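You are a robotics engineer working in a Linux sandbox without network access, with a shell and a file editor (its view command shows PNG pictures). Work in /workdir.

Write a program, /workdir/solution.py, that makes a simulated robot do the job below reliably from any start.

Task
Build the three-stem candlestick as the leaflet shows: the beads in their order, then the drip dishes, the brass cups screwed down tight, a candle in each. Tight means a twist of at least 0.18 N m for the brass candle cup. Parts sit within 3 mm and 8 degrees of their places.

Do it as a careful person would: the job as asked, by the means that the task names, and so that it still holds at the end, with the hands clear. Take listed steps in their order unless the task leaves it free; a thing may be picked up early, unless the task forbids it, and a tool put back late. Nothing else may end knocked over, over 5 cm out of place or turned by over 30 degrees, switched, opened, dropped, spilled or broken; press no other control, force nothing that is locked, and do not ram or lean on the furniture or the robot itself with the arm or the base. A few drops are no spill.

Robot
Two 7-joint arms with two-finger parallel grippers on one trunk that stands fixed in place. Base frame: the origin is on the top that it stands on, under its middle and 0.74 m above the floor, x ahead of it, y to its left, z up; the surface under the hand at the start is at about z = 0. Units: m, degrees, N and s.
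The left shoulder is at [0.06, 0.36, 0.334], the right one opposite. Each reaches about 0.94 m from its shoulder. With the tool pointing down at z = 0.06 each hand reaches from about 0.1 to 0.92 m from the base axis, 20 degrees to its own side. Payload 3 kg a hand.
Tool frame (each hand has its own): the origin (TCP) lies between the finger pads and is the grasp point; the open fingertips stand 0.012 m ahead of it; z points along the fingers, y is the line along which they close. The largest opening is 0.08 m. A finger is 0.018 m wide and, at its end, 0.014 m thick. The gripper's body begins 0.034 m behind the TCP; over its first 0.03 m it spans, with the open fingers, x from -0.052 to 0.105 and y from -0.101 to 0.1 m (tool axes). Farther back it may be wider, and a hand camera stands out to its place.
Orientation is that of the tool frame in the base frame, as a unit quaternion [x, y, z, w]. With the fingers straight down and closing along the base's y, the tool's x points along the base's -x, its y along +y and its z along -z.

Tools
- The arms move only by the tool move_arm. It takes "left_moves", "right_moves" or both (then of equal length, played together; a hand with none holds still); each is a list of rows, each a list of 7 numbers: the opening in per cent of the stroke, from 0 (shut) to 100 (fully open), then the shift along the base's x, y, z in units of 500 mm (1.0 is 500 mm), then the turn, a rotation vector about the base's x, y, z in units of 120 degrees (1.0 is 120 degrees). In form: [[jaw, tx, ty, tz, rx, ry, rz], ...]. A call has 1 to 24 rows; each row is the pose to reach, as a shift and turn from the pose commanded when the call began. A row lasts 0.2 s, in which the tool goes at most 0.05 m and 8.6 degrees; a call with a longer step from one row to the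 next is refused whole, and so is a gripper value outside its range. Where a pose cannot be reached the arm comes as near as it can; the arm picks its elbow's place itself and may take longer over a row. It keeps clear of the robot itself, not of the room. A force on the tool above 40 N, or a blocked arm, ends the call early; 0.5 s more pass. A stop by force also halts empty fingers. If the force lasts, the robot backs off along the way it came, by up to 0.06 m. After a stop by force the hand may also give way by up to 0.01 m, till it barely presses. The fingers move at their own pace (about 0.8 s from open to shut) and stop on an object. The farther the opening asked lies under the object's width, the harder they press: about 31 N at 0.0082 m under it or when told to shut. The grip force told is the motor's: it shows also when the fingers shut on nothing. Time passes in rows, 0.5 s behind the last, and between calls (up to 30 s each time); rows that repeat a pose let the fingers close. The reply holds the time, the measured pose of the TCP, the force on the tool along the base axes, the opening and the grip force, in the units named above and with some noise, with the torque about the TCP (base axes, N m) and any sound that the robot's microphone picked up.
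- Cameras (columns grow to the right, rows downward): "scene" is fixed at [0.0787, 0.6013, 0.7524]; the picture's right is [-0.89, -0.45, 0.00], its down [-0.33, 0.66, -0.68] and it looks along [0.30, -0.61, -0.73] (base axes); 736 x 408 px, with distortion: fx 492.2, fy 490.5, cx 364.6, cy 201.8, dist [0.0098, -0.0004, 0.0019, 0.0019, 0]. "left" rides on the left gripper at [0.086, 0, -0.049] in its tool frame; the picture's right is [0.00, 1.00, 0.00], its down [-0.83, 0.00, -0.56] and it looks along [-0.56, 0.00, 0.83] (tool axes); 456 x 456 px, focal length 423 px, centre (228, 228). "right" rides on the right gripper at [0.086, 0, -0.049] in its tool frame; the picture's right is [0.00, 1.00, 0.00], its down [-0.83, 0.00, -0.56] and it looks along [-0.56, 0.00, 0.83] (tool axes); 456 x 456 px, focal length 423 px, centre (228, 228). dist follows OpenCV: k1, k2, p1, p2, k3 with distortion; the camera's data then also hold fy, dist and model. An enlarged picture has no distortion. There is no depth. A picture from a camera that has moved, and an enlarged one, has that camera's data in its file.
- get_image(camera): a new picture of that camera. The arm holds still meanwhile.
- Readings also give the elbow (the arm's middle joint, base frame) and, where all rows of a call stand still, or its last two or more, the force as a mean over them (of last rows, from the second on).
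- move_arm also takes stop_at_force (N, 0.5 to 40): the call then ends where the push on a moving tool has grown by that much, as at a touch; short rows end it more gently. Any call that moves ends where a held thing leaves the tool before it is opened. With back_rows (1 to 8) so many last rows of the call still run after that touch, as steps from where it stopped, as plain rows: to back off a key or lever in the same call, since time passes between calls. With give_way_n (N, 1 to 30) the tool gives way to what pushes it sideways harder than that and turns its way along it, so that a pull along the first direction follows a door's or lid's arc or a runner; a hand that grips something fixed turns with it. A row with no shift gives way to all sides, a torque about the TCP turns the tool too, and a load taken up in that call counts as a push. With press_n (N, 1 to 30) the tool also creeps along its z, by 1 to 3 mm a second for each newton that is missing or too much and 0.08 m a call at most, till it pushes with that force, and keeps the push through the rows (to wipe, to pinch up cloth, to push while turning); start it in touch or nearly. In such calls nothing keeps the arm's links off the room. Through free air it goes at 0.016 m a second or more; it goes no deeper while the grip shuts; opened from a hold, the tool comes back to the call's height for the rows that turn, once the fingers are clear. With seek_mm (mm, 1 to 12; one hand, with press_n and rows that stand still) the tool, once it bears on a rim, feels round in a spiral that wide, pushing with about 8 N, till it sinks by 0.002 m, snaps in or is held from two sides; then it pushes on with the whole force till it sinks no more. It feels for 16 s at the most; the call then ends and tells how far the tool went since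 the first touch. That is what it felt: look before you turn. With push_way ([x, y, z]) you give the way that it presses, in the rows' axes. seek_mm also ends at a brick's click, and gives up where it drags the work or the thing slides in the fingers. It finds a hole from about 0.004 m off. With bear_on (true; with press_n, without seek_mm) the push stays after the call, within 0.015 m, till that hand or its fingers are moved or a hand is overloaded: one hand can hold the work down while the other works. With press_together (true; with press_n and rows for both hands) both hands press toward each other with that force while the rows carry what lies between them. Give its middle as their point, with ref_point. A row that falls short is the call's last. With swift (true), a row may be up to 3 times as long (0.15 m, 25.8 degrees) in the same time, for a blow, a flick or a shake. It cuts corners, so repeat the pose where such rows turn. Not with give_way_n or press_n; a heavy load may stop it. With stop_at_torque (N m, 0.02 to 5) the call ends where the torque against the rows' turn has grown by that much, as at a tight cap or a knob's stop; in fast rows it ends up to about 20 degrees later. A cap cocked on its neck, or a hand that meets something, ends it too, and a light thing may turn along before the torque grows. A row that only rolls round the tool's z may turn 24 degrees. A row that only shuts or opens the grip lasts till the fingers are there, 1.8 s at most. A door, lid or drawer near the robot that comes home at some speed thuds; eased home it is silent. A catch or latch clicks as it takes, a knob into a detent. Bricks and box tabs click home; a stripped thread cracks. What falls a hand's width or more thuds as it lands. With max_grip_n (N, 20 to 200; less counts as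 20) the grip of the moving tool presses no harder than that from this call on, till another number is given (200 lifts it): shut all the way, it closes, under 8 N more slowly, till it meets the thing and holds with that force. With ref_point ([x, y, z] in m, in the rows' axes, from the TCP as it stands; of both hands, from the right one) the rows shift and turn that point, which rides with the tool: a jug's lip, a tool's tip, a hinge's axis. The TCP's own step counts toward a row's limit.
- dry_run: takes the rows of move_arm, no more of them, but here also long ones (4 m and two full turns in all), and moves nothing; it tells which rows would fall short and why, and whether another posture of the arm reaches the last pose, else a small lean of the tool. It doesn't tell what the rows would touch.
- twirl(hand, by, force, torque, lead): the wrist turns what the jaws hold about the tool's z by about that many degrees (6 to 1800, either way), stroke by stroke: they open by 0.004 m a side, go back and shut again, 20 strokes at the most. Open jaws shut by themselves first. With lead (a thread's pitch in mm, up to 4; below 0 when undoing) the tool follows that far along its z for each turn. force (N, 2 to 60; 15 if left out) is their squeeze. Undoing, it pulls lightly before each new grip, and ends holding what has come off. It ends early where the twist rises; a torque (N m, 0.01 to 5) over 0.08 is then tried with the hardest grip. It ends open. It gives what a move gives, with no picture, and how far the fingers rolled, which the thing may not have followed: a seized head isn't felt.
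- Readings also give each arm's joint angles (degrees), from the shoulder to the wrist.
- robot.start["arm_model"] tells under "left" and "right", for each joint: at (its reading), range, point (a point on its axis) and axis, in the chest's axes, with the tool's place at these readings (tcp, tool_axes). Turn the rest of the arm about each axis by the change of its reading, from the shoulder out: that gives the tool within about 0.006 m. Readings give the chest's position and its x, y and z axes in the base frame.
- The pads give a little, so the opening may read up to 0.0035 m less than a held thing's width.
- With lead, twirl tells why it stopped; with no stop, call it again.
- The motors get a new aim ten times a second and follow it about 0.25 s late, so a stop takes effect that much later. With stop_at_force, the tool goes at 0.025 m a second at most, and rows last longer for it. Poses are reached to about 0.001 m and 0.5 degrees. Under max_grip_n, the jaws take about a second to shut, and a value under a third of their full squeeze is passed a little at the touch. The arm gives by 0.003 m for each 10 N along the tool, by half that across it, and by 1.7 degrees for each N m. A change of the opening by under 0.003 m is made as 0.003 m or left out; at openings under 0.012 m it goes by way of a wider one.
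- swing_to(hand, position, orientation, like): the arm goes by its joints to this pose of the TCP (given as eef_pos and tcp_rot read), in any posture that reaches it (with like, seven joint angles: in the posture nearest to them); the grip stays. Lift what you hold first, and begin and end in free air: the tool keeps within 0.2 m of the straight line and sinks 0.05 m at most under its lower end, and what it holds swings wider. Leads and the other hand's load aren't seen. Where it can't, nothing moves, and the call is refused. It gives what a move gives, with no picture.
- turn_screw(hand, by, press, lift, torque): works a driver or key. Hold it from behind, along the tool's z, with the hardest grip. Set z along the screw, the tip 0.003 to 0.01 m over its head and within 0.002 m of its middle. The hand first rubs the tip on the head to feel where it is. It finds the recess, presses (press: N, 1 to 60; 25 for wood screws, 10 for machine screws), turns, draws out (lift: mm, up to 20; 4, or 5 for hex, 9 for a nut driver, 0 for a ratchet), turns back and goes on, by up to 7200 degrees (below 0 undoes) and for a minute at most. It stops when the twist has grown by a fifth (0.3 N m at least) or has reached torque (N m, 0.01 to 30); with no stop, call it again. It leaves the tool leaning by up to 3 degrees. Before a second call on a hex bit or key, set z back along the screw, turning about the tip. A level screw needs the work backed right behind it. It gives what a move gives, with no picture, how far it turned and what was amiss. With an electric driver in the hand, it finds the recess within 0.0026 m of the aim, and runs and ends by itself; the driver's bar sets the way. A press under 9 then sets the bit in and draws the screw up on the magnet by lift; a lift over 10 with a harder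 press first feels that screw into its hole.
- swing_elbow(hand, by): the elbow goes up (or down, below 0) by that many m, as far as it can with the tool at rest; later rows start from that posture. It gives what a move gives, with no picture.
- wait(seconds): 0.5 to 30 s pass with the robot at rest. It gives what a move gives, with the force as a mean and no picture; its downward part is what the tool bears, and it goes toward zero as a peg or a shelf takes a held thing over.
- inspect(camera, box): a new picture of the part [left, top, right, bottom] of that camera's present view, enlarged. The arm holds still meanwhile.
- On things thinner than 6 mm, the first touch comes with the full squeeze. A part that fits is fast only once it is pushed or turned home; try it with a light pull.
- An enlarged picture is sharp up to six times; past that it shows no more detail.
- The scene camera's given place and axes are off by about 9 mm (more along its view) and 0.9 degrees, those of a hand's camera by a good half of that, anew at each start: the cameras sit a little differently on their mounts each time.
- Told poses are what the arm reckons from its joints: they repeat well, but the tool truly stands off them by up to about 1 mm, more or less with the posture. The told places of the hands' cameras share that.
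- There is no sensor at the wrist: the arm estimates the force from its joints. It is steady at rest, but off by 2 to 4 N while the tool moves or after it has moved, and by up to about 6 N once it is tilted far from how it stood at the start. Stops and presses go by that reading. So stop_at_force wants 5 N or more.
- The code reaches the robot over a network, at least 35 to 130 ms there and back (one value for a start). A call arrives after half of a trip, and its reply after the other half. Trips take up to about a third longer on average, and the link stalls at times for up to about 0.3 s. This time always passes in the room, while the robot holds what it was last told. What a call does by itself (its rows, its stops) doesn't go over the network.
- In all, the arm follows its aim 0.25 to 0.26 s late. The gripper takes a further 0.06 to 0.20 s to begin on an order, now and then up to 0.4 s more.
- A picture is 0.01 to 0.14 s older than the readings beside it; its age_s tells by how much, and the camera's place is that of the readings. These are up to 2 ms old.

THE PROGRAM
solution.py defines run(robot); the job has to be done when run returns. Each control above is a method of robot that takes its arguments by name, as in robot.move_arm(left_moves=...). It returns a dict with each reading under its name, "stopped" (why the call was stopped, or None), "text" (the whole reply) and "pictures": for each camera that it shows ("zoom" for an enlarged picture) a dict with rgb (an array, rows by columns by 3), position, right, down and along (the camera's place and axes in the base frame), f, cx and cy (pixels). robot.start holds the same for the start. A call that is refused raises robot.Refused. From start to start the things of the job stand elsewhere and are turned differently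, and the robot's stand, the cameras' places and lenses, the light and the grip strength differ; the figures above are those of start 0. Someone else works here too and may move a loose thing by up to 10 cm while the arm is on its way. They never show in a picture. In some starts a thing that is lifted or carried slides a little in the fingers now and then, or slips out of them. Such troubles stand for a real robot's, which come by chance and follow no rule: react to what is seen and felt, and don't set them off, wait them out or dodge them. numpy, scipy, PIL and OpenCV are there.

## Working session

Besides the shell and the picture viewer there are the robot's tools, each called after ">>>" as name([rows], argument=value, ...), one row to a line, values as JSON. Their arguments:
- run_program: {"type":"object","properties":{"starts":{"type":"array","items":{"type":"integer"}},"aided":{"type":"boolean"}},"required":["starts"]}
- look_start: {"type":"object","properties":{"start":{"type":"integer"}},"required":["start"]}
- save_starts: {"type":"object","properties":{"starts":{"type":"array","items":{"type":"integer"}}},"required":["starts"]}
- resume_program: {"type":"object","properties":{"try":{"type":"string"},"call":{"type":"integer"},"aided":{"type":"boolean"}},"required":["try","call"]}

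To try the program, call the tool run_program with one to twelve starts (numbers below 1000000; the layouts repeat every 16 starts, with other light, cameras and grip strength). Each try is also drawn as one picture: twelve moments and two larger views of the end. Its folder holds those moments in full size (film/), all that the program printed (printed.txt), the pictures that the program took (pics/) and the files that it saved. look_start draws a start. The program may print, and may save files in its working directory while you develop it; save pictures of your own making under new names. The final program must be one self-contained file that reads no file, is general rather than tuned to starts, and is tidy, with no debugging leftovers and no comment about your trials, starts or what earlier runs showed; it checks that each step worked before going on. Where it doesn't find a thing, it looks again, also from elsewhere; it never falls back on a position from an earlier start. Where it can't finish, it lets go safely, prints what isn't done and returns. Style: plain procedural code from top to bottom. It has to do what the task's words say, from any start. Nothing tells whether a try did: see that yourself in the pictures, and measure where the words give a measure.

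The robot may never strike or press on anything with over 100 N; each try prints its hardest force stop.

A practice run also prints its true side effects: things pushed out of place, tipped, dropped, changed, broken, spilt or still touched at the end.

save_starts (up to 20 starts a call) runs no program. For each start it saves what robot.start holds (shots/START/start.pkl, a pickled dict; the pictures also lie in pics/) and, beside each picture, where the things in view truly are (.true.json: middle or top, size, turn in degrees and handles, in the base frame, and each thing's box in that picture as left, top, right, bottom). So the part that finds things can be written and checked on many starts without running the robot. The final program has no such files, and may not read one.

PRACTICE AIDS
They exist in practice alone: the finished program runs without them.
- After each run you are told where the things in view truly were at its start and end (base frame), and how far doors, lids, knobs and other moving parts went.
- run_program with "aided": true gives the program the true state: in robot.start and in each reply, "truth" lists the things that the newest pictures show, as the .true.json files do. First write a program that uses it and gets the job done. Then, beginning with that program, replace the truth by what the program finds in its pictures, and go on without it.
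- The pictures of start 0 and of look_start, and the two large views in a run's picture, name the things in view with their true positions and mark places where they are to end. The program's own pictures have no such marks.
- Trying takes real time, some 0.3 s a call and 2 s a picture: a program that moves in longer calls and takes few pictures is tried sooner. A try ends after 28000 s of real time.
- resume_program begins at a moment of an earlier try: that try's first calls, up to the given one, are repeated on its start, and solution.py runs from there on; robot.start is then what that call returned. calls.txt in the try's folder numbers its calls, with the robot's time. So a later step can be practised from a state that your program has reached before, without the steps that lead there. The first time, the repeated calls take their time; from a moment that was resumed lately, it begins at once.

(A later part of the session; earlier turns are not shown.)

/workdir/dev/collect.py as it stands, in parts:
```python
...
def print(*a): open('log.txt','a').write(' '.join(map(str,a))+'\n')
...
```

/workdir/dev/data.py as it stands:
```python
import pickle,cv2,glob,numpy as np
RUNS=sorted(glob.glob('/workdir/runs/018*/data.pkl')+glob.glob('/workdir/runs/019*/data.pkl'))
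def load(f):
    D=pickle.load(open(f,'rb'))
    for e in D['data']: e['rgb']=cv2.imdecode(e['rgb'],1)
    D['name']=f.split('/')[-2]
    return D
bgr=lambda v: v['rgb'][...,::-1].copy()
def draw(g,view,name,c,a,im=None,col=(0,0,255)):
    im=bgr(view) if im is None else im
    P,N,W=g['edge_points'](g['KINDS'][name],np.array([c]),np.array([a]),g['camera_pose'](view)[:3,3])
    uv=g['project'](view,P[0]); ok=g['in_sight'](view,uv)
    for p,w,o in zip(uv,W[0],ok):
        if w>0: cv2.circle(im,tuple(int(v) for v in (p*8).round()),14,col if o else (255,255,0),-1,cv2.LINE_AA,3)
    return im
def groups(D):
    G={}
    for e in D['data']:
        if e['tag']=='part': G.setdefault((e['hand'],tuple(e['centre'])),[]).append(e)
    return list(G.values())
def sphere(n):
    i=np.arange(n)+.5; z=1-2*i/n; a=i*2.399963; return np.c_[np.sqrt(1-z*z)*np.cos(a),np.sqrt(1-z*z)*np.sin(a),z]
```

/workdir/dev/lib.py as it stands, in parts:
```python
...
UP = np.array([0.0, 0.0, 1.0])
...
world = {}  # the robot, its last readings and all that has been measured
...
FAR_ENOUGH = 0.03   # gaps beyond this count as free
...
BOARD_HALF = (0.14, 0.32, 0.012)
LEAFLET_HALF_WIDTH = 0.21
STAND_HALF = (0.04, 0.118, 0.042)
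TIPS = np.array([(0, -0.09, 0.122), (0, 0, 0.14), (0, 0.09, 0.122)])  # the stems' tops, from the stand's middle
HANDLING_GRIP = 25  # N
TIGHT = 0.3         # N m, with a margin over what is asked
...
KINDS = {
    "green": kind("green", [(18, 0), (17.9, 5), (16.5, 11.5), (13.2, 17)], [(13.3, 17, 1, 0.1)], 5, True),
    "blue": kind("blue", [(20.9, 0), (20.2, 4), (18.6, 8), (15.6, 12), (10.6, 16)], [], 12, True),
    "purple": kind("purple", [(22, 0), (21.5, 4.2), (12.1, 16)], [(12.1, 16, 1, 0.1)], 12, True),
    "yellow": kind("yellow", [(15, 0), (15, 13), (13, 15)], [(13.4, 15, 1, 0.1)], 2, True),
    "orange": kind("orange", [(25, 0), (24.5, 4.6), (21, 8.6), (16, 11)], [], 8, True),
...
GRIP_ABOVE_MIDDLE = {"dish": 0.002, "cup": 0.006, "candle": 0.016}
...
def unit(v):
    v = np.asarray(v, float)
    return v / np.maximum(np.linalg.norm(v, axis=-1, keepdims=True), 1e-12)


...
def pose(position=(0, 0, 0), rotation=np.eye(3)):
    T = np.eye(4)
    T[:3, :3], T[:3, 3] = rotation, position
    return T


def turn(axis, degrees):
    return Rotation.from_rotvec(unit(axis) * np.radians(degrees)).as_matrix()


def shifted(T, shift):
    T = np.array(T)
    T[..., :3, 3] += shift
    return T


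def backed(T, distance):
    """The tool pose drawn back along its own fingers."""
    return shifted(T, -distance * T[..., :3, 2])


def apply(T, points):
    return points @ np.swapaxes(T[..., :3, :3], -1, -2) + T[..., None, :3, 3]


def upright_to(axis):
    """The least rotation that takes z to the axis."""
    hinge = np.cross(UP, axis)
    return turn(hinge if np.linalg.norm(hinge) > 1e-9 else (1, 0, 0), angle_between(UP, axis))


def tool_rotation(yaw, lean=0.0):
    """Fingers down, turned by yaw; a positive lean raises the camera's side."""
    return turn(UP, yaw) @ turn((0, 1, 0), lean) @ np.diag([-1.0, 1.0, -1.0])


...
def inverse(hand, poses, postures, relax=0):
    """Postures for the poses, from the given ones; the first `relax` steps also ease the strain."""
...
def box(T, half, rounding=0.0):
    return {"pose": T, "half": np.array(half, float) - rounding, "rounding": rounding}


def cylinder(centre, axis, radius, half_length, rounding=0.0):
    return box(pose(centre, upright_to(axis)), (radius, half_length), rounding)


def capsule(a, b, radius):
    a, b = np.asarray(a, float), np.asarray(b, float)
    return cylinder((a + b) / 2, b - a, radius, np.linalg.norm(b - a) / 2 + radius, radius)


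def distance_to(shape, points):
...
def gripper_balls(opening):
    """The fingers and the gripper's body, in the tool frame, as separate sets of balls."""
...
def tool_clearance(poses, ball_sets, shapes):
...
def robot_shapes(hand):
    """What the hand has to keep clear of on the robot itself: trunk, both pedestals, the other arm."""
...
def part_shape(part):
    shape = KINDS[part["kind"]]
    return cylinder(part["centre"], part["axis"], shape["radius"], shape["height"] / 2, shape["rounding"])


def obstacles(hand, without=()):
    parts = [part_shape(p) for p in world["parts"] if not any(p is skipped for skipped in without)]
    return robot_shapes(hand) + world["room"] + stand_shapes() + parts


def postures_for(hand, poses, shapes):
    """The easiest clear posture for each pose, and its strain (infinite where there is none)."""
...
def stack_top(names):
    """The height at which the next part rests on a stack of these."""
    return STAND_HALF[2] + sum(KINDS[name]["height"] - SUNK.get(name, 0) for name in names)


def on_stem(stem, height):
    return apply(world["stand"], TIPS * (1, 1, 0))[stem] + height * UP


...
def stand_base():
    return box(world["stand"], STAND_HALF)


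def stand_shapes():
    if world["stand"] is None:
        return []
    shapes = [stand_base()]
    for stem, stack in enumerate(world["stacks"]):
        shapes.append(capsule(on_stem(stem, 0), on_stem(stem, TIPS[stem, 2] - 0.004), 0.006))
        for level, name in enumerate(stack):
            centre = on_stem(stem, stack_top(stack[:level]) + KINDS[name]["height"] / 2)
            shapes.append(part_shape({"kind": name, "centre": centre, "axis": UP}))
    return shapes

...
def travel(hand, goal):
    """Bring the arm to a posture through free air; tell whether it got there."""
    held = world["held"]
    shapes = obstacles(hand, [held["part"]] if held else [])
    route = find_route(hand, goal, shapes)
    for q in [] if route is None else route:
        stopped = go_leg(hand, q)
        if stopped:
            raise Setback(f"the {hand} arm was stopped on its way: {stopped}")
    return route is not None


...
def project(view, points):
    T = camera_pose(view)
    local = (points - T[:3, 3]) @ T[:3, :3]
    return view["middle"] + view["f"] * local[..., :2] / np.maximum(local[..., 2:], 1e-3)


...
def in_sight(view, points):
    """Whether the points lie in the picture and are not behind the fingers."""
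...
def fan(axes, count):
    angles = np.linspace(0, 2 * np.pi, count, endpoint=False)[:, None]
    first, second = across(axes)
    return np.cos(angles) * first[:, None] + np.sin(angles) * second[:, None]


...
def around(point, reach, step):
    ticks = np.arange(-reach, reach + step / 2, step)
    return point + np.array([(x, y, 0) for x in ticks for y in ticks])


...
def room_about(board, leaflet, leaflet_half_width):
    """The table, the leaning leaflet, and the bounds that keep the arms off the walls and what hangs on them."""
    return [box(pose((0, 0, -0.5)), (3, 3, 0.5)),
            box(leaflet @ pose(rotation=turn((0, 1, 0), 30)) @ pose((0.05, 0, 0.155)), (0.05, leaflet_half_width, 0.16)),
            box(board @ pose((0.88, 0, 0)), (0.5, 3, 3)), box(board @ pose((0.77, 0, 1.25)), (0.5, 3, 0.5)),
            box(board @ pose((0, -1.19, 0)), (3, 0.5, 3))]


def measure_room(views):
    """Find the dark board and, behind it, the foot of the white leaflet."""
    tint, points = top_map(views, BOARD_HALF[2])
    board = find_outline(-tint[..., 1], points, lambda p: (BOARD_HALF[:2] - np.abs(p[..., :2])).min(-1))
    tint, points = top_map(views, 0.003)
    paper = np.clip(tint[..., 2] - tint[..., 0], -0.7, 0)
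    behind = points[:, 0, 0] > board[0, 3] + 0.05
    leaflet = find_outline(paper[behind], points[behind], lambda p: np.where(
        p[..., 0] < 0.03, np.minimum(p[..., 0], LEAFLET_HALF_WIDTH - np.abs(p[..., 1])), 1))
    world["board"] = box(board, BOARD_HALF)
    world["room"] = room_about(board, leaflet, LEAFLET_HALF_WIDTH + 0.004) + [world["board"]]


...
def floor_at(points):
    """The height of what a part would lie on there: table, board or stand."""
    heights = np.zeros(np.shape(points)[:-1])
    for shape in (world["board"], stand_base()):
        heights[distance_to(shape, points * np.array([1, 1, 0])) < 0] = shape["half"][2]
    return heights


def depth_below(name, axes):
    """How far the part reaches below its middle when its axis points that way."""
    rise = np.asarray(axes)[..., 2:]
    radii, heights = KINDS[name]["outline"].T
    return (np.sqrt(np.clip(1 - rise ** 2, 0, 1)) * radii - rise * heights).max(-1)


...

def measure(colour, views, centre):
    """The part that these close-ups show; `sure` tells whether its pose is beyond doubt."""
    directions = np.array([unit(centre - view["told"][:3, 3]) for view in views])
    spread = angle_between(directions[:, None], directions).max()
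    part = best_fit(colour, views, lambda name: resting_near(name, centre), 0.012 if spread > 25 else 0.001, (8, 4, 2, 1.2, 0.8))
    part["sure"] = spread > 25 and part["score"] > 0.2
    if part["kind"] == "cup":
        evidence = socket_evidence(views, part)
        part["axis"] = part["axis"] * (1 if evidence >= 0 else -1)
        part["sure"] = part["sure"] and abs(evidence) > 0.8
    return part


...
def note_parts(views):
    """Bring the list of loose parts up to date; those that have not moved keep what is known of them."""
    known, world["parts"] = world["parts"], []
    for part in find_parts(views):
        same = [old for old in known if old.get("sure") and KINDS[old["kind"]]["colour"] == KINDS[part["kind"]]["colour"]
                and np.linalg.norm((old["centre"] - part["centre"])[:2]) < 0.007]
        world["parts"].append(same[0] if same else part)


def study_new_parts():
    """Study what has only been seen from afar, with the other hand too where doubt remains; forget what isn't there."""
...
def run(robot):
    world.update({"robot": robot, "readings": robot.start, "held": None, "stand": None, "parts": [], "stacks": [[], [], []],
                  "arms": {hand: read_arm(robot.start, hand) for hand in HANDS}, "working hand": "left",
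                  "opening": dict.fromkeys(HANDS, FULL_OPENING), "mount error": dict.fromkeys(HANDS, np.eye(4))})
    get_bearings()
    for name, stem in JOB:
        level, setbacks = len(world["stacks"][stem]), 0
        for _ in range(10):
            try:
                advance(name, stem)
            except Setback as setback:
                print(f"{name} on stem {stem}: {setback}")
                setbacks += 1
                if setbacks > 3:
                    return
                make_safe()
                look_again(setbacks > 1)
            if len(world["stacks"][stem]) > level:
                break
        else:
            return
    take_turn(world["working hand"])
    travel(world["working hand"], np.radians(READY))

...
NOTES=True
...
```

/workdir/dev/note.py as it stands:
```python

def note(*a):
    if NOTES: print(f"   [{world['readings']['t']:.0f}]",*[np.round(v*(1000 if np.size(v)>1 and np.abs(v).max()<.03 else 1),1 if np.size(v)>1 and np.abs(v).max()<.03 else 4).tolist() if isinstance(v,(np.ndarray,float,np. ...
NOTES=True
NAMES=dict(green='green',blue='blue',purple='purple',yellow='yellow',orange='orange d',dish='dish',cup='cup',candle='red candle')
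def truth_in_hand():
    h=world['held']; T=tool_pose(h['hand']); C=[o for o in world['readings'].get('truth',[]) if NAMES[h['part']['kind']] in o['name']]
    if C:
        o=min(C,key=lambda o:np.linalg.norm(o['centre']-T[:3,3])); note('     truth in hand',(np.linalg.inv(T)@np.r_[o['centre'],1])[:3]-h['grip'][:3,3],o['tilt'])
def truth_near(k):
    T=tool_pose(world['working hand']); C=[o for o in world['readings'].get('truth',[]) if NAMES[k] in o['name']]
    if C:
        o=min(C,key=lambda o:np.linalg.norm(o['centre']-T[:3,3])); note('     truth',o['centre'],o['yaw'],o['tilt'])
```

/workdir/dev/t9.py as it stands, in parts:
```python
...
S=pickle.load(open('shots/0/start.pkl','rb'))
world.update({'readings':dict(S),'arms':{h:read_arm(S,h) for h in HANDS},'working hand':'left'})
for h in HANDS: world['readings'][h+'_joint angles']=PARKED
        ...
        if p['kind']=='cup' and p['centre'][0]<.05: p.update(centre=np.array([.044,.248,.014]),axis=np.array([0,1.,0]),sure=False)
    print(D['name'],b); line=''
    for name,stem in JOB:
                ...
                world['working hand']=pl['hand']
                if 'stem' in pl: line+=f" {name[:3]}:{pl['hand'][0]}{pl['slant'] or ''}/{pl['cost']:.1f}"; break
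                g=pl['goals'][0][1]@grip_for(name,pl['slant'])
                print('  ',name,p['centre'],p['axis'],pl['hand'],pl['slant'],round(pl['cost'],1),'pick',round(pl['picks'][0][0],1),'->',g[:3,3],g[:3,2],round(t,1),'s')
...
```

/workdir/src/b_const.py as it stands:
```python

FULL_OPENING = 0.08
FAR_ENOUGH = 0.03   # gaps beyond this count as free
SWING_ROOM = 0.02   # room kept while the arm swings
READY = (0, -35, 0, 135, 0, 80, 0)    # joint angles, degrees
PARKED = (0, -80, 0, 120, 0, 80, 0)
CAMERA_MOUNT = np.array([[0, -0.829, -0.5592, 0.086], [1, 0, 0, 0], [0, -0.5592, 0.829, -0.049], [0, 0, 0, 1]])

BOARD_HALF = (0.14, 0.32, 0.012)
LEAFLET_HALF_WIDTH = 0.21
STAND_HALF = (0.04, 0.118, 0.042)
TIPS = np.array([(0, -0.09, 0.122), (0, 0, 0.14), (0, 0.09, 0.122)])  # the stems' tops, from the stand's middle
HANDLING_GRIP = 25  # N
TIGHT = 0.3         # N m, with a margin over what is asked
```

```bash
cd /workdir && python3 - <<'E'
import re
def sub(f,a,b,n=1):
    s=open(f).read(); assert s.count(a)>=1,(f,a); open(f,'w').write(s.replace(a,b) if n==0 else s.replace(a,b,n))
sub('src/d_stand.py','''def stand_shapes():
    if world["stand"] is None:
        return []
    shapes = [stand_base()]
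    for stem, stack in enumerate(world["stacks"]):
        shapes.append(capsule(on_stem(stem, 0), on_stem(stem, TIPS[stem, 2] - 0.004), 0.006))
''','''def stand_shapes(without_stem=None):
    if world["stand"] is None:
        return []
    shapes = [stand_base()]
    for stem, stack in enumerate(world["stacks"]):
        if stem != without_stem:
            shapes.append(capsule(on_stem(stem, 0), on_stem(stem, TIPS[stem, 2] - 0.004), 0.006))
''')
sub('src/d_coll.py','''def obstacles(hand, without=()):
    parts = [part_shape(p) for p in world["parts"] if not any(p is skipped for skipped in without)]
    return robot_shapes(hand) + world["room"] + stand_shapes() + parts
''','''def things(without_part=None, without_stem=None):
    """What stands and lies about on the table and the board."""
    parts = [part_shape(part) for part in world["parts"] if part is not without_part]
    return world["room"] + world["rack"] + stand_shapes(without_stem) + parts


def obstacles(hand, without_part=None):
    return robot_shapes(hand) + world["floors"] + things(without_part)
''')
sub('src/e_move.py','obstacles(hand, [held["part"]] if held else [])','obstacles(hand, held and held["part"])')
sub('src/h_find.py','''    """The table, the leaning leaflet, and the bounds that keep the arms off the walls and what hangs on them."""
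    return [box(pose((0, 0, -0.5)), (3, 3, 0.5)),
            box(leaflet''','''    """The leaning leaflet, and the bounds that keep the arms off the walls and what hangs on them."""
    return [box(leaflet''')
sub('src/h_find.py','''    world["board"] = box(board, BOARD_HALF)
    world["room"] = room_about(board, leaflet, LEAFLET_HALF_WIDTH + 0.004) + [world["board"]]''','''    world["floors"][1:] = [box(board, BOARD_HALF)]
    world["room"] = room_about(board, leaflet, LEAFLET_HALF_WIDTH + 0.004)''')
sub('src/i_parts.py','for shape in (world["board"], stand_base()):','for shape in (world["floors"][1], stand_base()):')
sub('src/i_parts.py','''def measure(colour, views, centre):''','''def settle(part):
    """Where a part all but stands or lies flat on its floor, take it to do so exactly."""
    rise = part["axis"][2]
    axis = np.sign(rise) * UP if abs(rise) > 0.994 else unit(part["axis"] * (1, 1, 0)) if abs(rise) < 0.04 else part["axis"]
    height = floor_at(part["centre"]) + depth_below(part["kind"], axis)
    if abs(part["centre"][2] - height) < 0.0025:
        part.update(centre=np.array([*part["centre"][:2], height]), axis=axis)


def measure(colour, views, centre):''')
sub('src/i_parts.py','''        part["sure"] = part["sure"] and abs(evidence) > 0.8
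    return part''','''        part["sure"] = part["sure"] and abs(evidence) > 0.8
    settle(part)
    return part''')
sub('src/i_parts.py','''        world["parts"].append(same[0] if same else part)
''','''        world["parts"].append(same[0] if same else part)
        if part["kind"] == "candle" and part["axis"][2] > 0.9:
            world["rack"].append(cylinder(part["centre"] * (1, 1, 0), UP, RACK_REACH, RACK_TOP))
''')
sub('src/b_const.py','HANDLING_GRIP','RACK_REACH, RACK_TOP = 0.033, 0.033  # the candles\' rack, round each candle\nHANDLING_GRIP')
sub('src/l_job.py','''"parts": [], "stacks": [[], [], []],''','''"parts": [], "stacks": [[], [], []],
                  "floors": [box(pose((0, 0, -0.5)), (3, 3, 0.5))], "rack": [],''')
E
cat > src/j_plan.py <<'E'


# ------------------------------------------------------------------ planning

APPROACH = 0.05     # the straight stretch before and after a grip
FIRST_TURN = 160    # degrees that a cup is turned before the fingers first let go of it
HOVER_GAP = 0.04    # between a held part and its stem while both are looked at


def open_width(name):
    return 2 * KINDS[name]["radius"] + 0.012


def grip_for(name, slant, above_middle=None):
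    """The part's pose in the tool frame, such that it is upright when the tool leans by `slant`."""
    above_middle = GRIP_ABOVE_MIDDLE.get(name, 0) if above_middle is None else above_middle
    rotation = turn((0, 1, 0), -slant) @ np.diag([-1.0, 1.0, -1.0])
    return pose(0.0045 * UP - above_middle * rotation[:, 2], rotation)


def slant_of(grip):
    return np.degrees(np.arctan2(grip[0, 2], -grip[2, 2]))


def spun(centre, axis):
    """A round part's poses for all its turns about its axis; the first has its y level."""
    level = np.degrees(np.arctan2(axis[1], axis[0]))
    return np.array([pose(centre, upright_to(axis) @ turn(UP, level + spin)) for spin in range(0, 360, 10)])


def usable(hand, poses, part, extra_cost=0.0, stem=None):
    """Those tool poses that the open hand can go to and leave, as (cost, pose, posture), the best first."""
    shapes = robot_shapes(hand) + things(part, stem)
    balls = gripper_balls(open_width(part["kind"]))
    keep = np.flatnonzero(poses[:, 2, 2] < -0.3)
    keep = keep[tool_clearance(poses[keep], balls, world["floors"]) > 0]
    gaps = np.full(len(keep), FAR_ENOUGH)
    for stage in (poses, *(way for d in (APPROACH / 2, APPROACH) for way in (backed(poses, d), shifted(poses, d * UP)))):
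        gaps = np.minimum(gaps, tool_clearance(stage[keep], balls, shapes))
        keep, gaps = keep[gaps > -0.002], gaps[gaps > -0.002]
    costs = np.broadcast_to(extra_cost, len(poses))[keep] + 4 * np.clip(1 - gaps / 0.015, 0, None) ** 2
    keep, costs = keep[np.argsort(costs)[:72]], np.sort(costs)[:72]
    if len(keep) == 0:
        return []
    q, strains = postures_for(hand, poses[keep], shapes + world["floors"])
    for stage in (backed(poses[keep], APPROACH), shifted(poses[keep], APPROACH * UP)):
        strains[~inverse(hand, stage, q)[1]] = np.inf
    costs += strains
    return [(costs[i], poses[keep[i]], q[i]) for i in np.argsort(costs) if np.isfinite(costs[i])]


def dearer(options, extra_cost):
    return [(cost + extra_cost, T, q) for cost, T, q in options]


def picks(hand, part, grip):
    axes = [part["axis"], -part["axis"]] if KINDS[part["kind"]]["either way"] else [part["axis"]]
    poses = np.concatenate([spun(part["centre"], axis) for axis in axes]) @ np.linalg.inv(grip)
    askew = np.abs(poses[:, 2, 1])
    return usable(hand, poses[askew < 0.6], part, 3 * askew[askew < 0.6])


def release_height(name, stem, grip):
    """How high the part's middle is when it is let go: at its seat, or as low as the stem's tip lets the hand go."""
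    seat = stack_top(world["stacks"][stem]) + KINDS[name]["height"] / 2
    return max(seat, TIPS[stem, 2] - 0.029 - grip[2, 3])


def mountings(hand, part, grip, stem):
    poses = spun(on_stem(stem, release_height(part["kind"], stem, grip)), UP) @ np.linalg.inv(grip)
    options = usable(hand, poses, part, abs(slant_of(grip)) / 15, stem)
    if part["kind"] == "cup":
        wound_up = world["arms"][hand]["range"][6, 0] + np.radians(FIRST_TURN + 15)
        options = [(cost + 2 * max(0, wound_up - q[6]), T, q) for cost, T, q in options]
    return sorted(options, key=lambda option: option[0])


def free_places(part, hands):
    """Roomy, level places on or before the board, within easy reach of one of these hands, and the room at each."""
    grid = apply(world["floors"][1]["pose"], around(np.zeros(3), BOARD_HALF[1], 0.02))
    grid = grid[(grid[:, 0] > 0.12) & (grid[:, 0] < 0.5)]
    radius = KINDS[part["kind"]]["radius"]
    floors = floor_at(grid[:, None] + (radius + 0.018) * fan(UP[None], 8))
    spans = np.array([np.linalg.norm((grid - world["arms"][hand]["point"][0])[:, :2], axis=1) for hand in hands])
    level = (np.ptp(floors, axis=1) == 0) & (floors[:, 0] < STAND_HALF[2]) & ((spans > 0.33) & (spans < 0.78)).any(0)
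    grid = grid[level] + floors[level, :1] * UP
    room = np.min([distance_to(shape, grid + 0.025 * UP) for shape in robot_shapes(hands[0]) + things(part)], 0).clip(max=0.09)
    places = []
    for i in np.argsort(0.02 * np.abs(grid[:, 1]) - room):
        if room[i] > radius + 0.015 and all(np.linalg.norm(grid[i] - p) > 0.055 for p, _ in places):
            places.append((grid[i], room[i]))
    return places[:14]


def set_downs(hand, part, grip, lean, places):
    """The ways to bring the held part down on one of the places with the tool at that lean."""
    poses, costs = [], []
    for yaw in range(0, 360, 20):
        rotation = tool_rotation(yaw, lean)
        to_tool = depth_below(part["kind"], rotation @ grip[:3, 2]) * UP - rotation @ grip[:3, 3]
        poses += [pose(place + to_tool, rotation) for place, _ in places]
        costs += [20 * (0.09 - room) for _, room in places]
    return usable(hand, np.array(poses), part, costs) if places else []


def stand_ups(hand, part, grip, places):
    """The ways to set the held part down upright, or so nearly so that it drops flat by itself."""
    slant = slant_of(grip)
    for lean in sorted(range(-40, 65, 5), key=lambda lean: abs(lean - slant)):
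        options = abs(lean - slant) < RIGHTS_ITSELF.get(part["kind"], 16) and set_downs(hand, part, grip, lean, places)
        if options:
            return dearer(options, abs(lean - slant) / 8)
    return []


def cheapest(part, grips, goals):
    """The best plan to take the part with one of the grips and bring it to one of `goals(hand, grip)`."""
    starts = [(hand, grip, dearer(picks(hand, part, grip), 0.7 * (hand != world["working hand"]) + abs(slant_of(grip)) / 90))
              for hand in HANDS for grip in grips]
    best = None
    for hand, grip, options in sorted((start for start in starts if start[2]), key=lambda start: start[2][0][0]):
        ends = (best is None or options[0][0] + 0.3 < best["cost"]) and goals(hand, grip)
        if ends and (best is None or options[0][0] + ends[0][0] < best["cost"]):
            best = {"cost": options[0][0] + ends[0][0], "hand": hand, "grip": grip, "picks": options, "goals": ends}
    return best


def plan_mounting(part, stem):
    slants = (0, 20, -20, 40, 55, -45, 70) if part["kind"] == "candle" else (0,)
    plan = cheapest(part, [grip_for(part["kind"], slant) for slant in slants], lambda hand, grip: mountings(hand, part, grip, stem))
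    return plan and {**plan, "stem": stem}


def plan_standing(part, places):
    slants = (0, 20, -20, 35, -35, -42, -48, 45, 52, 58, 64, 70) + (90, -90) * (part["kind"] == "dish")
    return cheapest(part, [grip_for(part["kind"], slant) for slant in slants], lambda hand, grip: stand_ups(hand, part, grip, places))


def plan_laying(part, places):
    """Lay the part on its side where there is room to stand it up from."""
    def goals(hand, grip):
        slant = slant_of(grip)
        return set_downs(hand, part, grip, slant - 90 * np.sign(slant), places)

    grips = [grip_for(part["kind"], side * slant, above_middle) for slant in (60, 75, 90, 105, 120, 130, 140) for side in (1, -1)
             for above_middle in ((0.007, -0.007) if part["kind"] == "cup" else (0,))]
    plan = cheapest(part, grips, goals)
    for i, (_, T, _) in enumerate(plan["goals"][:30] if plan else []):
        laid, before = T @ plan["grip"], dict(part)
        part.update(centre=laid[:3, 3], axis=laid[:3, 2])
        starts = [option for hand in HANDS for slant in (58, -42) for option in picks(hand, part, grip_for(part["kind"], slant))]
        part.update(before)
        if any(cost < 1.5 for cost, _, _ in starts):
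            return {**plan, "goals": plan["goals"][i:]}
    return plan


def plan_for(part, stem):
    """What to do next with the part: mount it if that can be done, else stand it up, else lay it somewhere better."""
    mounting = part["sure"] and plan_mounting(part, stem)
    if mounting and mounting["cost"] < 6:
        return mounting
    places = free_places(part, [hand for hand in HANDS if mountings(hand, part, grip_for(part["kind"], 0), stem)] or HANDS)
    standing = (part["sure"] or part["axis"][2] > 0.9) and plan_standing(part, places)
    if mounting and (not standing or mounting["cost"] < standing["cost"] + 2):
        return mounting
    if standing and standing["cost"] < 6:
        return standing
    plans = [plan for plan in (standing, plan_laying(part, places)) if plan]
    return min(plans, key=lambda plan: plan["cost"] + 3 * (plan is not standing), default=None)
E
cat >> src/b_kinds.py <<'E'
RIGHTS_ITSELF = {"dish": 86, "candle": 1}  # from tilts under this, in degrees, a part drops upright
E
python3 - <<'E'
s=open('/workdir/dev/t9.py').read()
s=s.replace("'working hand':'left'})","'working hand':'left','floors':[box(pose((0,0,-.5)),(3,3,.5))],'rack':[]})")
s=s.replace("{pl['slant'] or ''}","{round(slant_of(pl['grip'])) or ''}").replace("grip_for(name,pl['slant'])","pl['grip']").replace("pl['slant']","round(slant_of(pl['grip']))")
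s=s.replace("    print(D['name'],b)","    for p in P: settle(p)\n    world['rack']=[cylinder(p['centre']*(1,1,0),UP,RACK_REACH,RACK_TOP) for p in P if p['kind']=='candle']\n    print(D['name'],b)")
open('/workdir/dev/t9.py','w').write(s)
E
dev/build.sh dev/lib.py dev/note.py && time python3 dev/t9.py
```

```text
018_start13 [0.34 0.   0.  ]
   yellow [ 0.47 -0.28  0.01] [ 1.   -0.03  0.  ] left -48 5.8 pick 3.8 -> [ 0.38 -0.28  0.03] [-0.22  0.    0.97] 1.7 s
   dish [0.16 0.01 0.02] [-0.56  0.    0.83] right -35 2.1 pick 0.8 -> [0.38 0.22 0.02] [-0.16 -0.06  0.98] 3.8 s
   NO PLAN cup [0.09 0.11 0.01] [ 0.05 -1.   -0.  ]
   cup [0.27 0.27 0.03] [1.  0.1 0. ] left -42 0.8 pick 0.5 -> [0.36 0.28 0.03] [-0.03  0.    1.  ] 1.4 s
   cup [0.04 0.25 0.01] [0. 1. 0.] right -120 4.6 pick 4.6 -> [0.4  0.24 0.03] [-1.  0.  0.] 3.2 s
   cup [0.4  0.24 0.03] [-1.  0.  0.] right 70 2.2 pick 0.9 -> [ 0.36 -0.28  0.03] [-0.13  0.11  0.98] 1.8 s
    gre:l/0.0 gre:l/0.3 pur:l/0.4 blu:l/1.0 blu:l/0.6 yel:l/0.1 ora:r/0.8 dis:r/0.2 dis:r/0.1 dis:l/1.3 cup:l/2.5 cup:r/2.4 can:l/0.8 can:l/0.1 can:l/0.1
019_start18 [0.39 0.   0.  ]
   green [ 0.52 -0.03  0.02] [ 1.   -0.01  0.  ] left -90 4.7 pick 4.5 -> [ 0.39 -0.2   0.03] [ 0.77 -0.64 -0.  ] 2.5 s
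   green [ 0.39 -0.2   0.03] [ 0.77 -0.64 -0.  ] left 64 3.1 pick 1.3 -> [0.17 0.22 0.02] [0.03 0.15 0.99] 3.6 s
   blue [0.53 0.16 0.02] [-0.91 -0.01  0.42] left 45 2.1 pick 1.9 -> [0.13 0.18 0.02] [-0. -0.  1.] 1.7 s
   cup [0.31 0.15 0.03] [ 0.29 -0.96  0.  ] right -90 1.4 pick 1.4 -> [0.25 0.12 0.03] [-0.94 -0.34 -0.  ] 4.3 s
   cup [0.25 0.12 0.03] [-0.94 -0.34 -0.  ] left 58 2.7 pick 1.8 -> [0.25 0.12 0.03] [-0.03  0.    1.  ] 1.3 s
   cup [0.23 0.29 0.03] [-0.83 -0.56  0.  ] right -90 2.1 pick 2.0 -> [0.25 0.12 0.03] [-0.94 -0.34 -0.  ] 4.0 s
   cup [0.25 0.12 0.03] [-0.94 -0.34 -0.  ] left 58 2.7 pick 1.8 -> [0.25 0.12 0.03] [-0.03  0.    1.  ] 1.2 s
    gre:l/1.0 gre:l/0.1 pur:l/0.1 blu:l/0.1 blu:r/2.6 yel:r/0.2 ora:r/0.1 dis:r/0.1 dis:r/0.1 dis:r/1.0 cup:l/2.4 cup:l/2.5 cup:r/2.8 can:l/0.8 can:l/0.1 can:l/0.1
019_start21 [ 0.39 -0.05  0.  ]
   yellow [ 0.53 -0.37  0.01] [1.   0.06 0.  ] right 70 3.1 pick 1.6 -> [ 0.39 -0.33  0.03] [-0.09  0.15  0.98] 1.3 s
   dish [0.21 0.14 0.02] [-0.53 -0.    0.85] left -20 2.4 pick 1.8 -> [0.43 0.21 0.02] [-0.09  0.    1.  ] 3.9 s
   cup [0.23 0.22 0.03] [ 0.14 -0.99 -0.  ] left -42 0.8 pick 0.6 -> [0.41 0.17 0.03] [-0.03 -0.01  1.  ] 1.3 s
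   cup [0.19 0.34 0.01] [-0.92 -0.38 -0.  ] left 140 1.9 pick 1.9 -> [0.25 0.19 0.03] [-0.94 -0.34  0.  ] 4.1 s
   cup [0.25 0.19 0.03] [-0.94 -0.34  0.  ] right -42 2.3 pick 2.0 -> [0.41 0.17 0.03] [-0.03 -0.01  1.  ] 1.6 s
    gre:l/0.1 gre:l/0.1 pur:l/0.2 blu:l/0.1 blu:l/0.1 yel:r/0.3 ora:r/0.1 dis:r/0.2 dis:l/0.1 dis:l/0.6 cup:l/2.3 cup:l/2.1 cup:r/2.0 can:l/0.8 can:l/0.1 can:l/0.1
019_start23 [0.34 0.   0.  ]
   purple [0.46 0.16 0.02] [0.81 0.   0.58] left -48 5.1 pick 4.1 -> [0.36 0.28 0.03] [-0.14  0.    0.99] 1.4 s
   cup [ 0.24 -0.01  0.03] [-1.    0.04 -0.  ] left 90 1.1 pick 1.1 -> [ 0.39 -0.22  0.03] [ 0.94 -0.34 -0.  ] 3.6 s
   cup [ 0.39 -0.22  0.03] [ 0.94 -0.34 -0.  ] left 58 1.0 pick 0.7 -> [0.36 0.28 0.03] [0.02 0.03 1.  ] 1.3 s
   cup [0.24 0.28 0.03] [0.08 1.   0.  ] right -90 1.1 pick 1.1 -> [0.36 0.22 0.03] [-0.5   0.87 -0.  ] 5.3 s
   cup [0.36 0.22 0.03] [-0.5   0.87 -0.  ] left -42 2.1 pick 1.8 -> [0.4  0.26 0.03] [-0.03 -0.01  1.  ] 1.7 s
   cup [0.09 0.2  0.01] [ 0.18 -0.98  0.  ] right 64 2.4 pick 1.8 -> [ 0.41 -0.28  0.03] [-0.03  0.06  1.  ] 1.4 s
    gre:l/0.2 gre:l/0.2 pur:r/0.8 blu:r/0.3 blu:r/0.4 yel:l/0.8 dis:r/1.6 dis:r/0.5 dis:l/1.7 cup:r/2.8 cup:l/2.3 cup:r/2.2 can:l/0.8 can:l/0.1 can:l/0.1
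019_start24 [ 0.39 -0.15  0.  ]
   green [ 0.52 -0.23  0.02] [ 0.96 -0.04  0.26] left -75 3.0 pick 2.9 -> [0.25 0.01 0.03] [ 0.17 -0.98 -0.  ] 2.3 s
   green [0.25 0.01 0.03] [ 0.17 -0.98 -0.  ] right -42 1.6 pick 1.2 -> [0.25 0.13 0.03] [-0.01 -0.03  1.  ] 1.6 s
   yellow [ 0.36 -0.4   0.03] [0. 0. 1.] right -20 0.4 pick 0.3 -> [ 0.45 -0.43  0.03] [-0. -0.  1.] 2.1 s
   dish [ 0.19 -0.31  0.01] [-0.24  0.    0.97] left -20 2.5 pick 1.8 -> [0.37 0.11 0.02] [-0.08  0.03  1.  ] 1.4 s
   cup [0.33 0.22 0.01] [ 0.64  0.77 -0.  ] left -42 0.8 pick 0.6 -> [0.41 0.11 0.03] [-0.03  0.    1.  ] 1.3 s
    gre:r/0.3 gre:r/0.1 pur:r/0.1 blu:r/0.4 blu:r/0.1 yel:r/0.2 ora:r/0.1 dis:l/0.8 dis:l/0.1 dis:l/0.5 cup:l/2.0 can:l/0.1 can:l/0.2 can:l20/2.0
019_start26 [ 0.39 -0.05  0.  ]
   blue [ 0.52 -0.11  0.02] [0.98 0.05 0.19] left -75 2.8 pick 2.7 -> [ 0.13 -0.13  0.02] [ 0.77 -0.64 -0.  ] 2.5 s
   blue [ 0.13 -0.13  0.02] [ 0.77 -0.64 -0.  ] left -48 2.3 pick 0.6 -> [0.45 0.23 0.03] [-0.11 -0.09  0.99] 1.7 s
   cup [ 0.31 -0.1   0.03] [ 0.99 -0.14  0.  ] left -105 1.3 pick 1.3 -> [0.41 0.21 0.03] [-1.  0.  0.] 3.5 s
   cup [0.41 0.21 0.03] [-1.  0.  0.] left -42 1.4 pick 1.2 -> [0.41 0.21 0.03] [-0.03  0.    1.  ] 1.3 s
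   cup [0.24 0.17 0.03] [-0.87  0.48  0.  ] left 120 1.5 pick 1.4 -> [0.25 0.19 0.03] [-0.17  0.98  0.  ] 5.2 s
   cup [0.25 0.19 0.03] [-0.17  0.98  0.  ] right 58 2.6 pick 1.8 -> [ 0.25 -0.05  0.03] [-0.03 -0.01  1.  ] 1.6 s
   cup [0.15 0.25 0.01] [0.02 1.   0.  ] right 120 2.9 pick 2.9 -> [0.25 0.13 0.03] [-0.5  -0.87  0.  ] 2.9 s
   cup [0.25 0.13 0.03] [-0.5  -0.87  0.  ] left -42 1.6 pick 1.3 -> [0.41 0.17 0.03] [-0.03 -0.01  1.  ] 1.8 s
    gre:l/0.1 gre:l/0.1 pur:l/0.7 blu:l/0.1 blu:l/0.1 yel:r/0.8 ora:r/0.1 dis:l/0.9 dis:l/0.3 dis:l/0.5 cup:l/2.1 cup:r/2.1 cup:l/2.0 can:l/0.1 can:l/0.1 can:l/0.1
019_start27 [ 0.39 -0.05  0.  ]
   dish [0.21 0.04 0.02] [-0.6 -0.   0.8] left -20 1.1 pick 0.5 -> [0.43 0.17 0.02] [-0.08 -0.03  1.  ] 3.1 s
   NO PLAN dish [ 0.18 -0.26  0.01] [0. 0. 1.]
   cup [0.29 0.13 0.03] [ 0.77 -0.64  0.  ] left -75 1.0 pick 1.0 -> [0.43 0.23 0.03] [ 1.  0. -0.] 3.8 s
   cup [0.43 0.23 0.03] [ 1.  0. -0.] left 58 1.0 pick 0.7 -> [0.43 0.23 0.03] [0.02 0.03 1.  ] 1.4 s
   cup [0.26 0.18 0.03] [ 0.88 -0.47  0.  ] left -48 1.7 pick 0.7 -> [0.43 0.17 0.03] [-0.13 -0.05  0.99] 1.5 s
   NO PLAN cup [0.16 0.27 0.01] [-0.29 -0.96 -0.  ]
    gre:l/0.1 gre:l/0.1 pur:l/0.0 blu:l/1.4 blu:l/0.1 yel:l/0.8 ora:l/0.3 dis:l/0.1 dis:l/0.1 cup:l/2.1 cup:l/2.0 can:l/0.1 can:l/0.1 can:l/0.1
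019_start30 [0.39 0.   0.  ]
   green [0.56 0.23 0.02] [0. 0. 1.] left 35 0.7 pick 0.6 -> [ 0.45 -0.24  0.03] [-0. -0.  1.] 1.6 s
   yellow [ 0.52 -0.36  0.01] [ 1.   -0.04  0.  ] left -42 1.8 pick 0.8 -> [0.45 0.2  0.03] [-0.09 -0.08  0.99] 1.9 s
   cup [0.3  0.15 0.03] [-0.22 -0.98  0.  ] left 105 2.0 pick 2.0 -> [0.41 0.26 0.03] [-1.  0.  0.] 3.5 s
   cup [0.41 0.26 0.03] [-1.  0.  0.] left -42 1.9 pick 1.6 -> [0.41 0.26 0.03] [-0.03  0.    1.  ] 1.7 s
   cup [0.23 0.2  0.03] [-0.76  0.65  0.  ] left 120 1.5 pick 1.5 -> [0.41 0.22 0.03] [-1.  0.  0.] 6.3 s
   cup [0.41 0.22 0.03] [-1.  0.  0.] left 120 1.4 pick 1.3 -> [0.41 0.22 0.03] [-1.  0.  0.] 6.1 s
   cup [0.41 0.22 0.03] [-1.  0.  0.] left 120 1.4 pick 1.3 -> [0.41 0.22 0.03] [-1.  0.  0.] 6.2 s
   cup [0.41 0.22 0.03] [-1.  0.  0.] left 120 1.4 pick 1.3 -> [0.41 0.22 0.03] [-1.  0.  0.] 6.0 s
   cup [0.24 0.31 0.03] [ 0.81  0.59 -0.  ] left -35 0.5 pick 0.5 -> [0.39 0.22 0.03] [-0.  0.  1.] 1.6 s
    gre:l/0.1 gre:l/0.1 pur:l/0.2 blu:l/0.1 blu:l/0.1 yel:l/0.1 ora:l/0.4 dis:l/0.1 dis:l/0.3 dis:l/0.7 cup:l/2.1 cup:l/2.1 can:l/0.1 can:l/0.1 can:l/0.1
real	4m13.231s
user	4m9.736s
sys	0m0.589s
```

```bash
cd /workdir && cat > dev/v7.py <<'E'
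from data import *
import sys
exec(open('dev/lib.py').read()); NOTES=False
cal=pickle.load(open('dev/cal.pkl','rb'))
ims=[]
for run,pt in (('019_start27',(.162,.275,.014)),('019_start27',(.18,-.26,.01)),('018_start13',(.044,.248,.014)),('018_start13',(.087,.113,.014))):
    D=load(f'runs/{run}/data.pkl'); world['mount error']=cal[D['name']]; pt=np.array(pt)
    C=[e for e in D['data'] if e['f']<430 and in_sight(e,pt) and np.abs(project(e,pt)-228).max()<190]
    C.sort(key=lambda e:np.linalg.norm(e['told'][:3,3]-pt))
    for e in (C[:1]+C[1:][-1:]):
        im=cv2.resize(bgr(e),None,fx=1.3,fy=1.3,interpolation=cv2.INTER_CUBIC)
        s=np.sign(pt[1])
        for z,col in ((0,(0,0,255)),(.03,(0,255,255))):
            P=np.array([(-.095,.264,z),(.135,.264,z),(.135,.456,z),(-.095,.456,z)])*(1,s,1)
            P=np.concatenate([np.linspace(P[i],P[(i+1)%4],30) for i in range(4)])
            for p in project(e,P)*1.3: cv2.circle(im,tuple(int(v) for v in np.clip(p,-999,999)),1,col,-1)
        ims.append(im)
while len(ims)%4: ims.append(ims[0]*0)
cv2.imwrite('view/a.png',np.vstack([np.hstack(ims[i:i+4]) for i in range(0,len(ims),4)]))
E
python3 dev/v7.py
```

```text
(no output)
```

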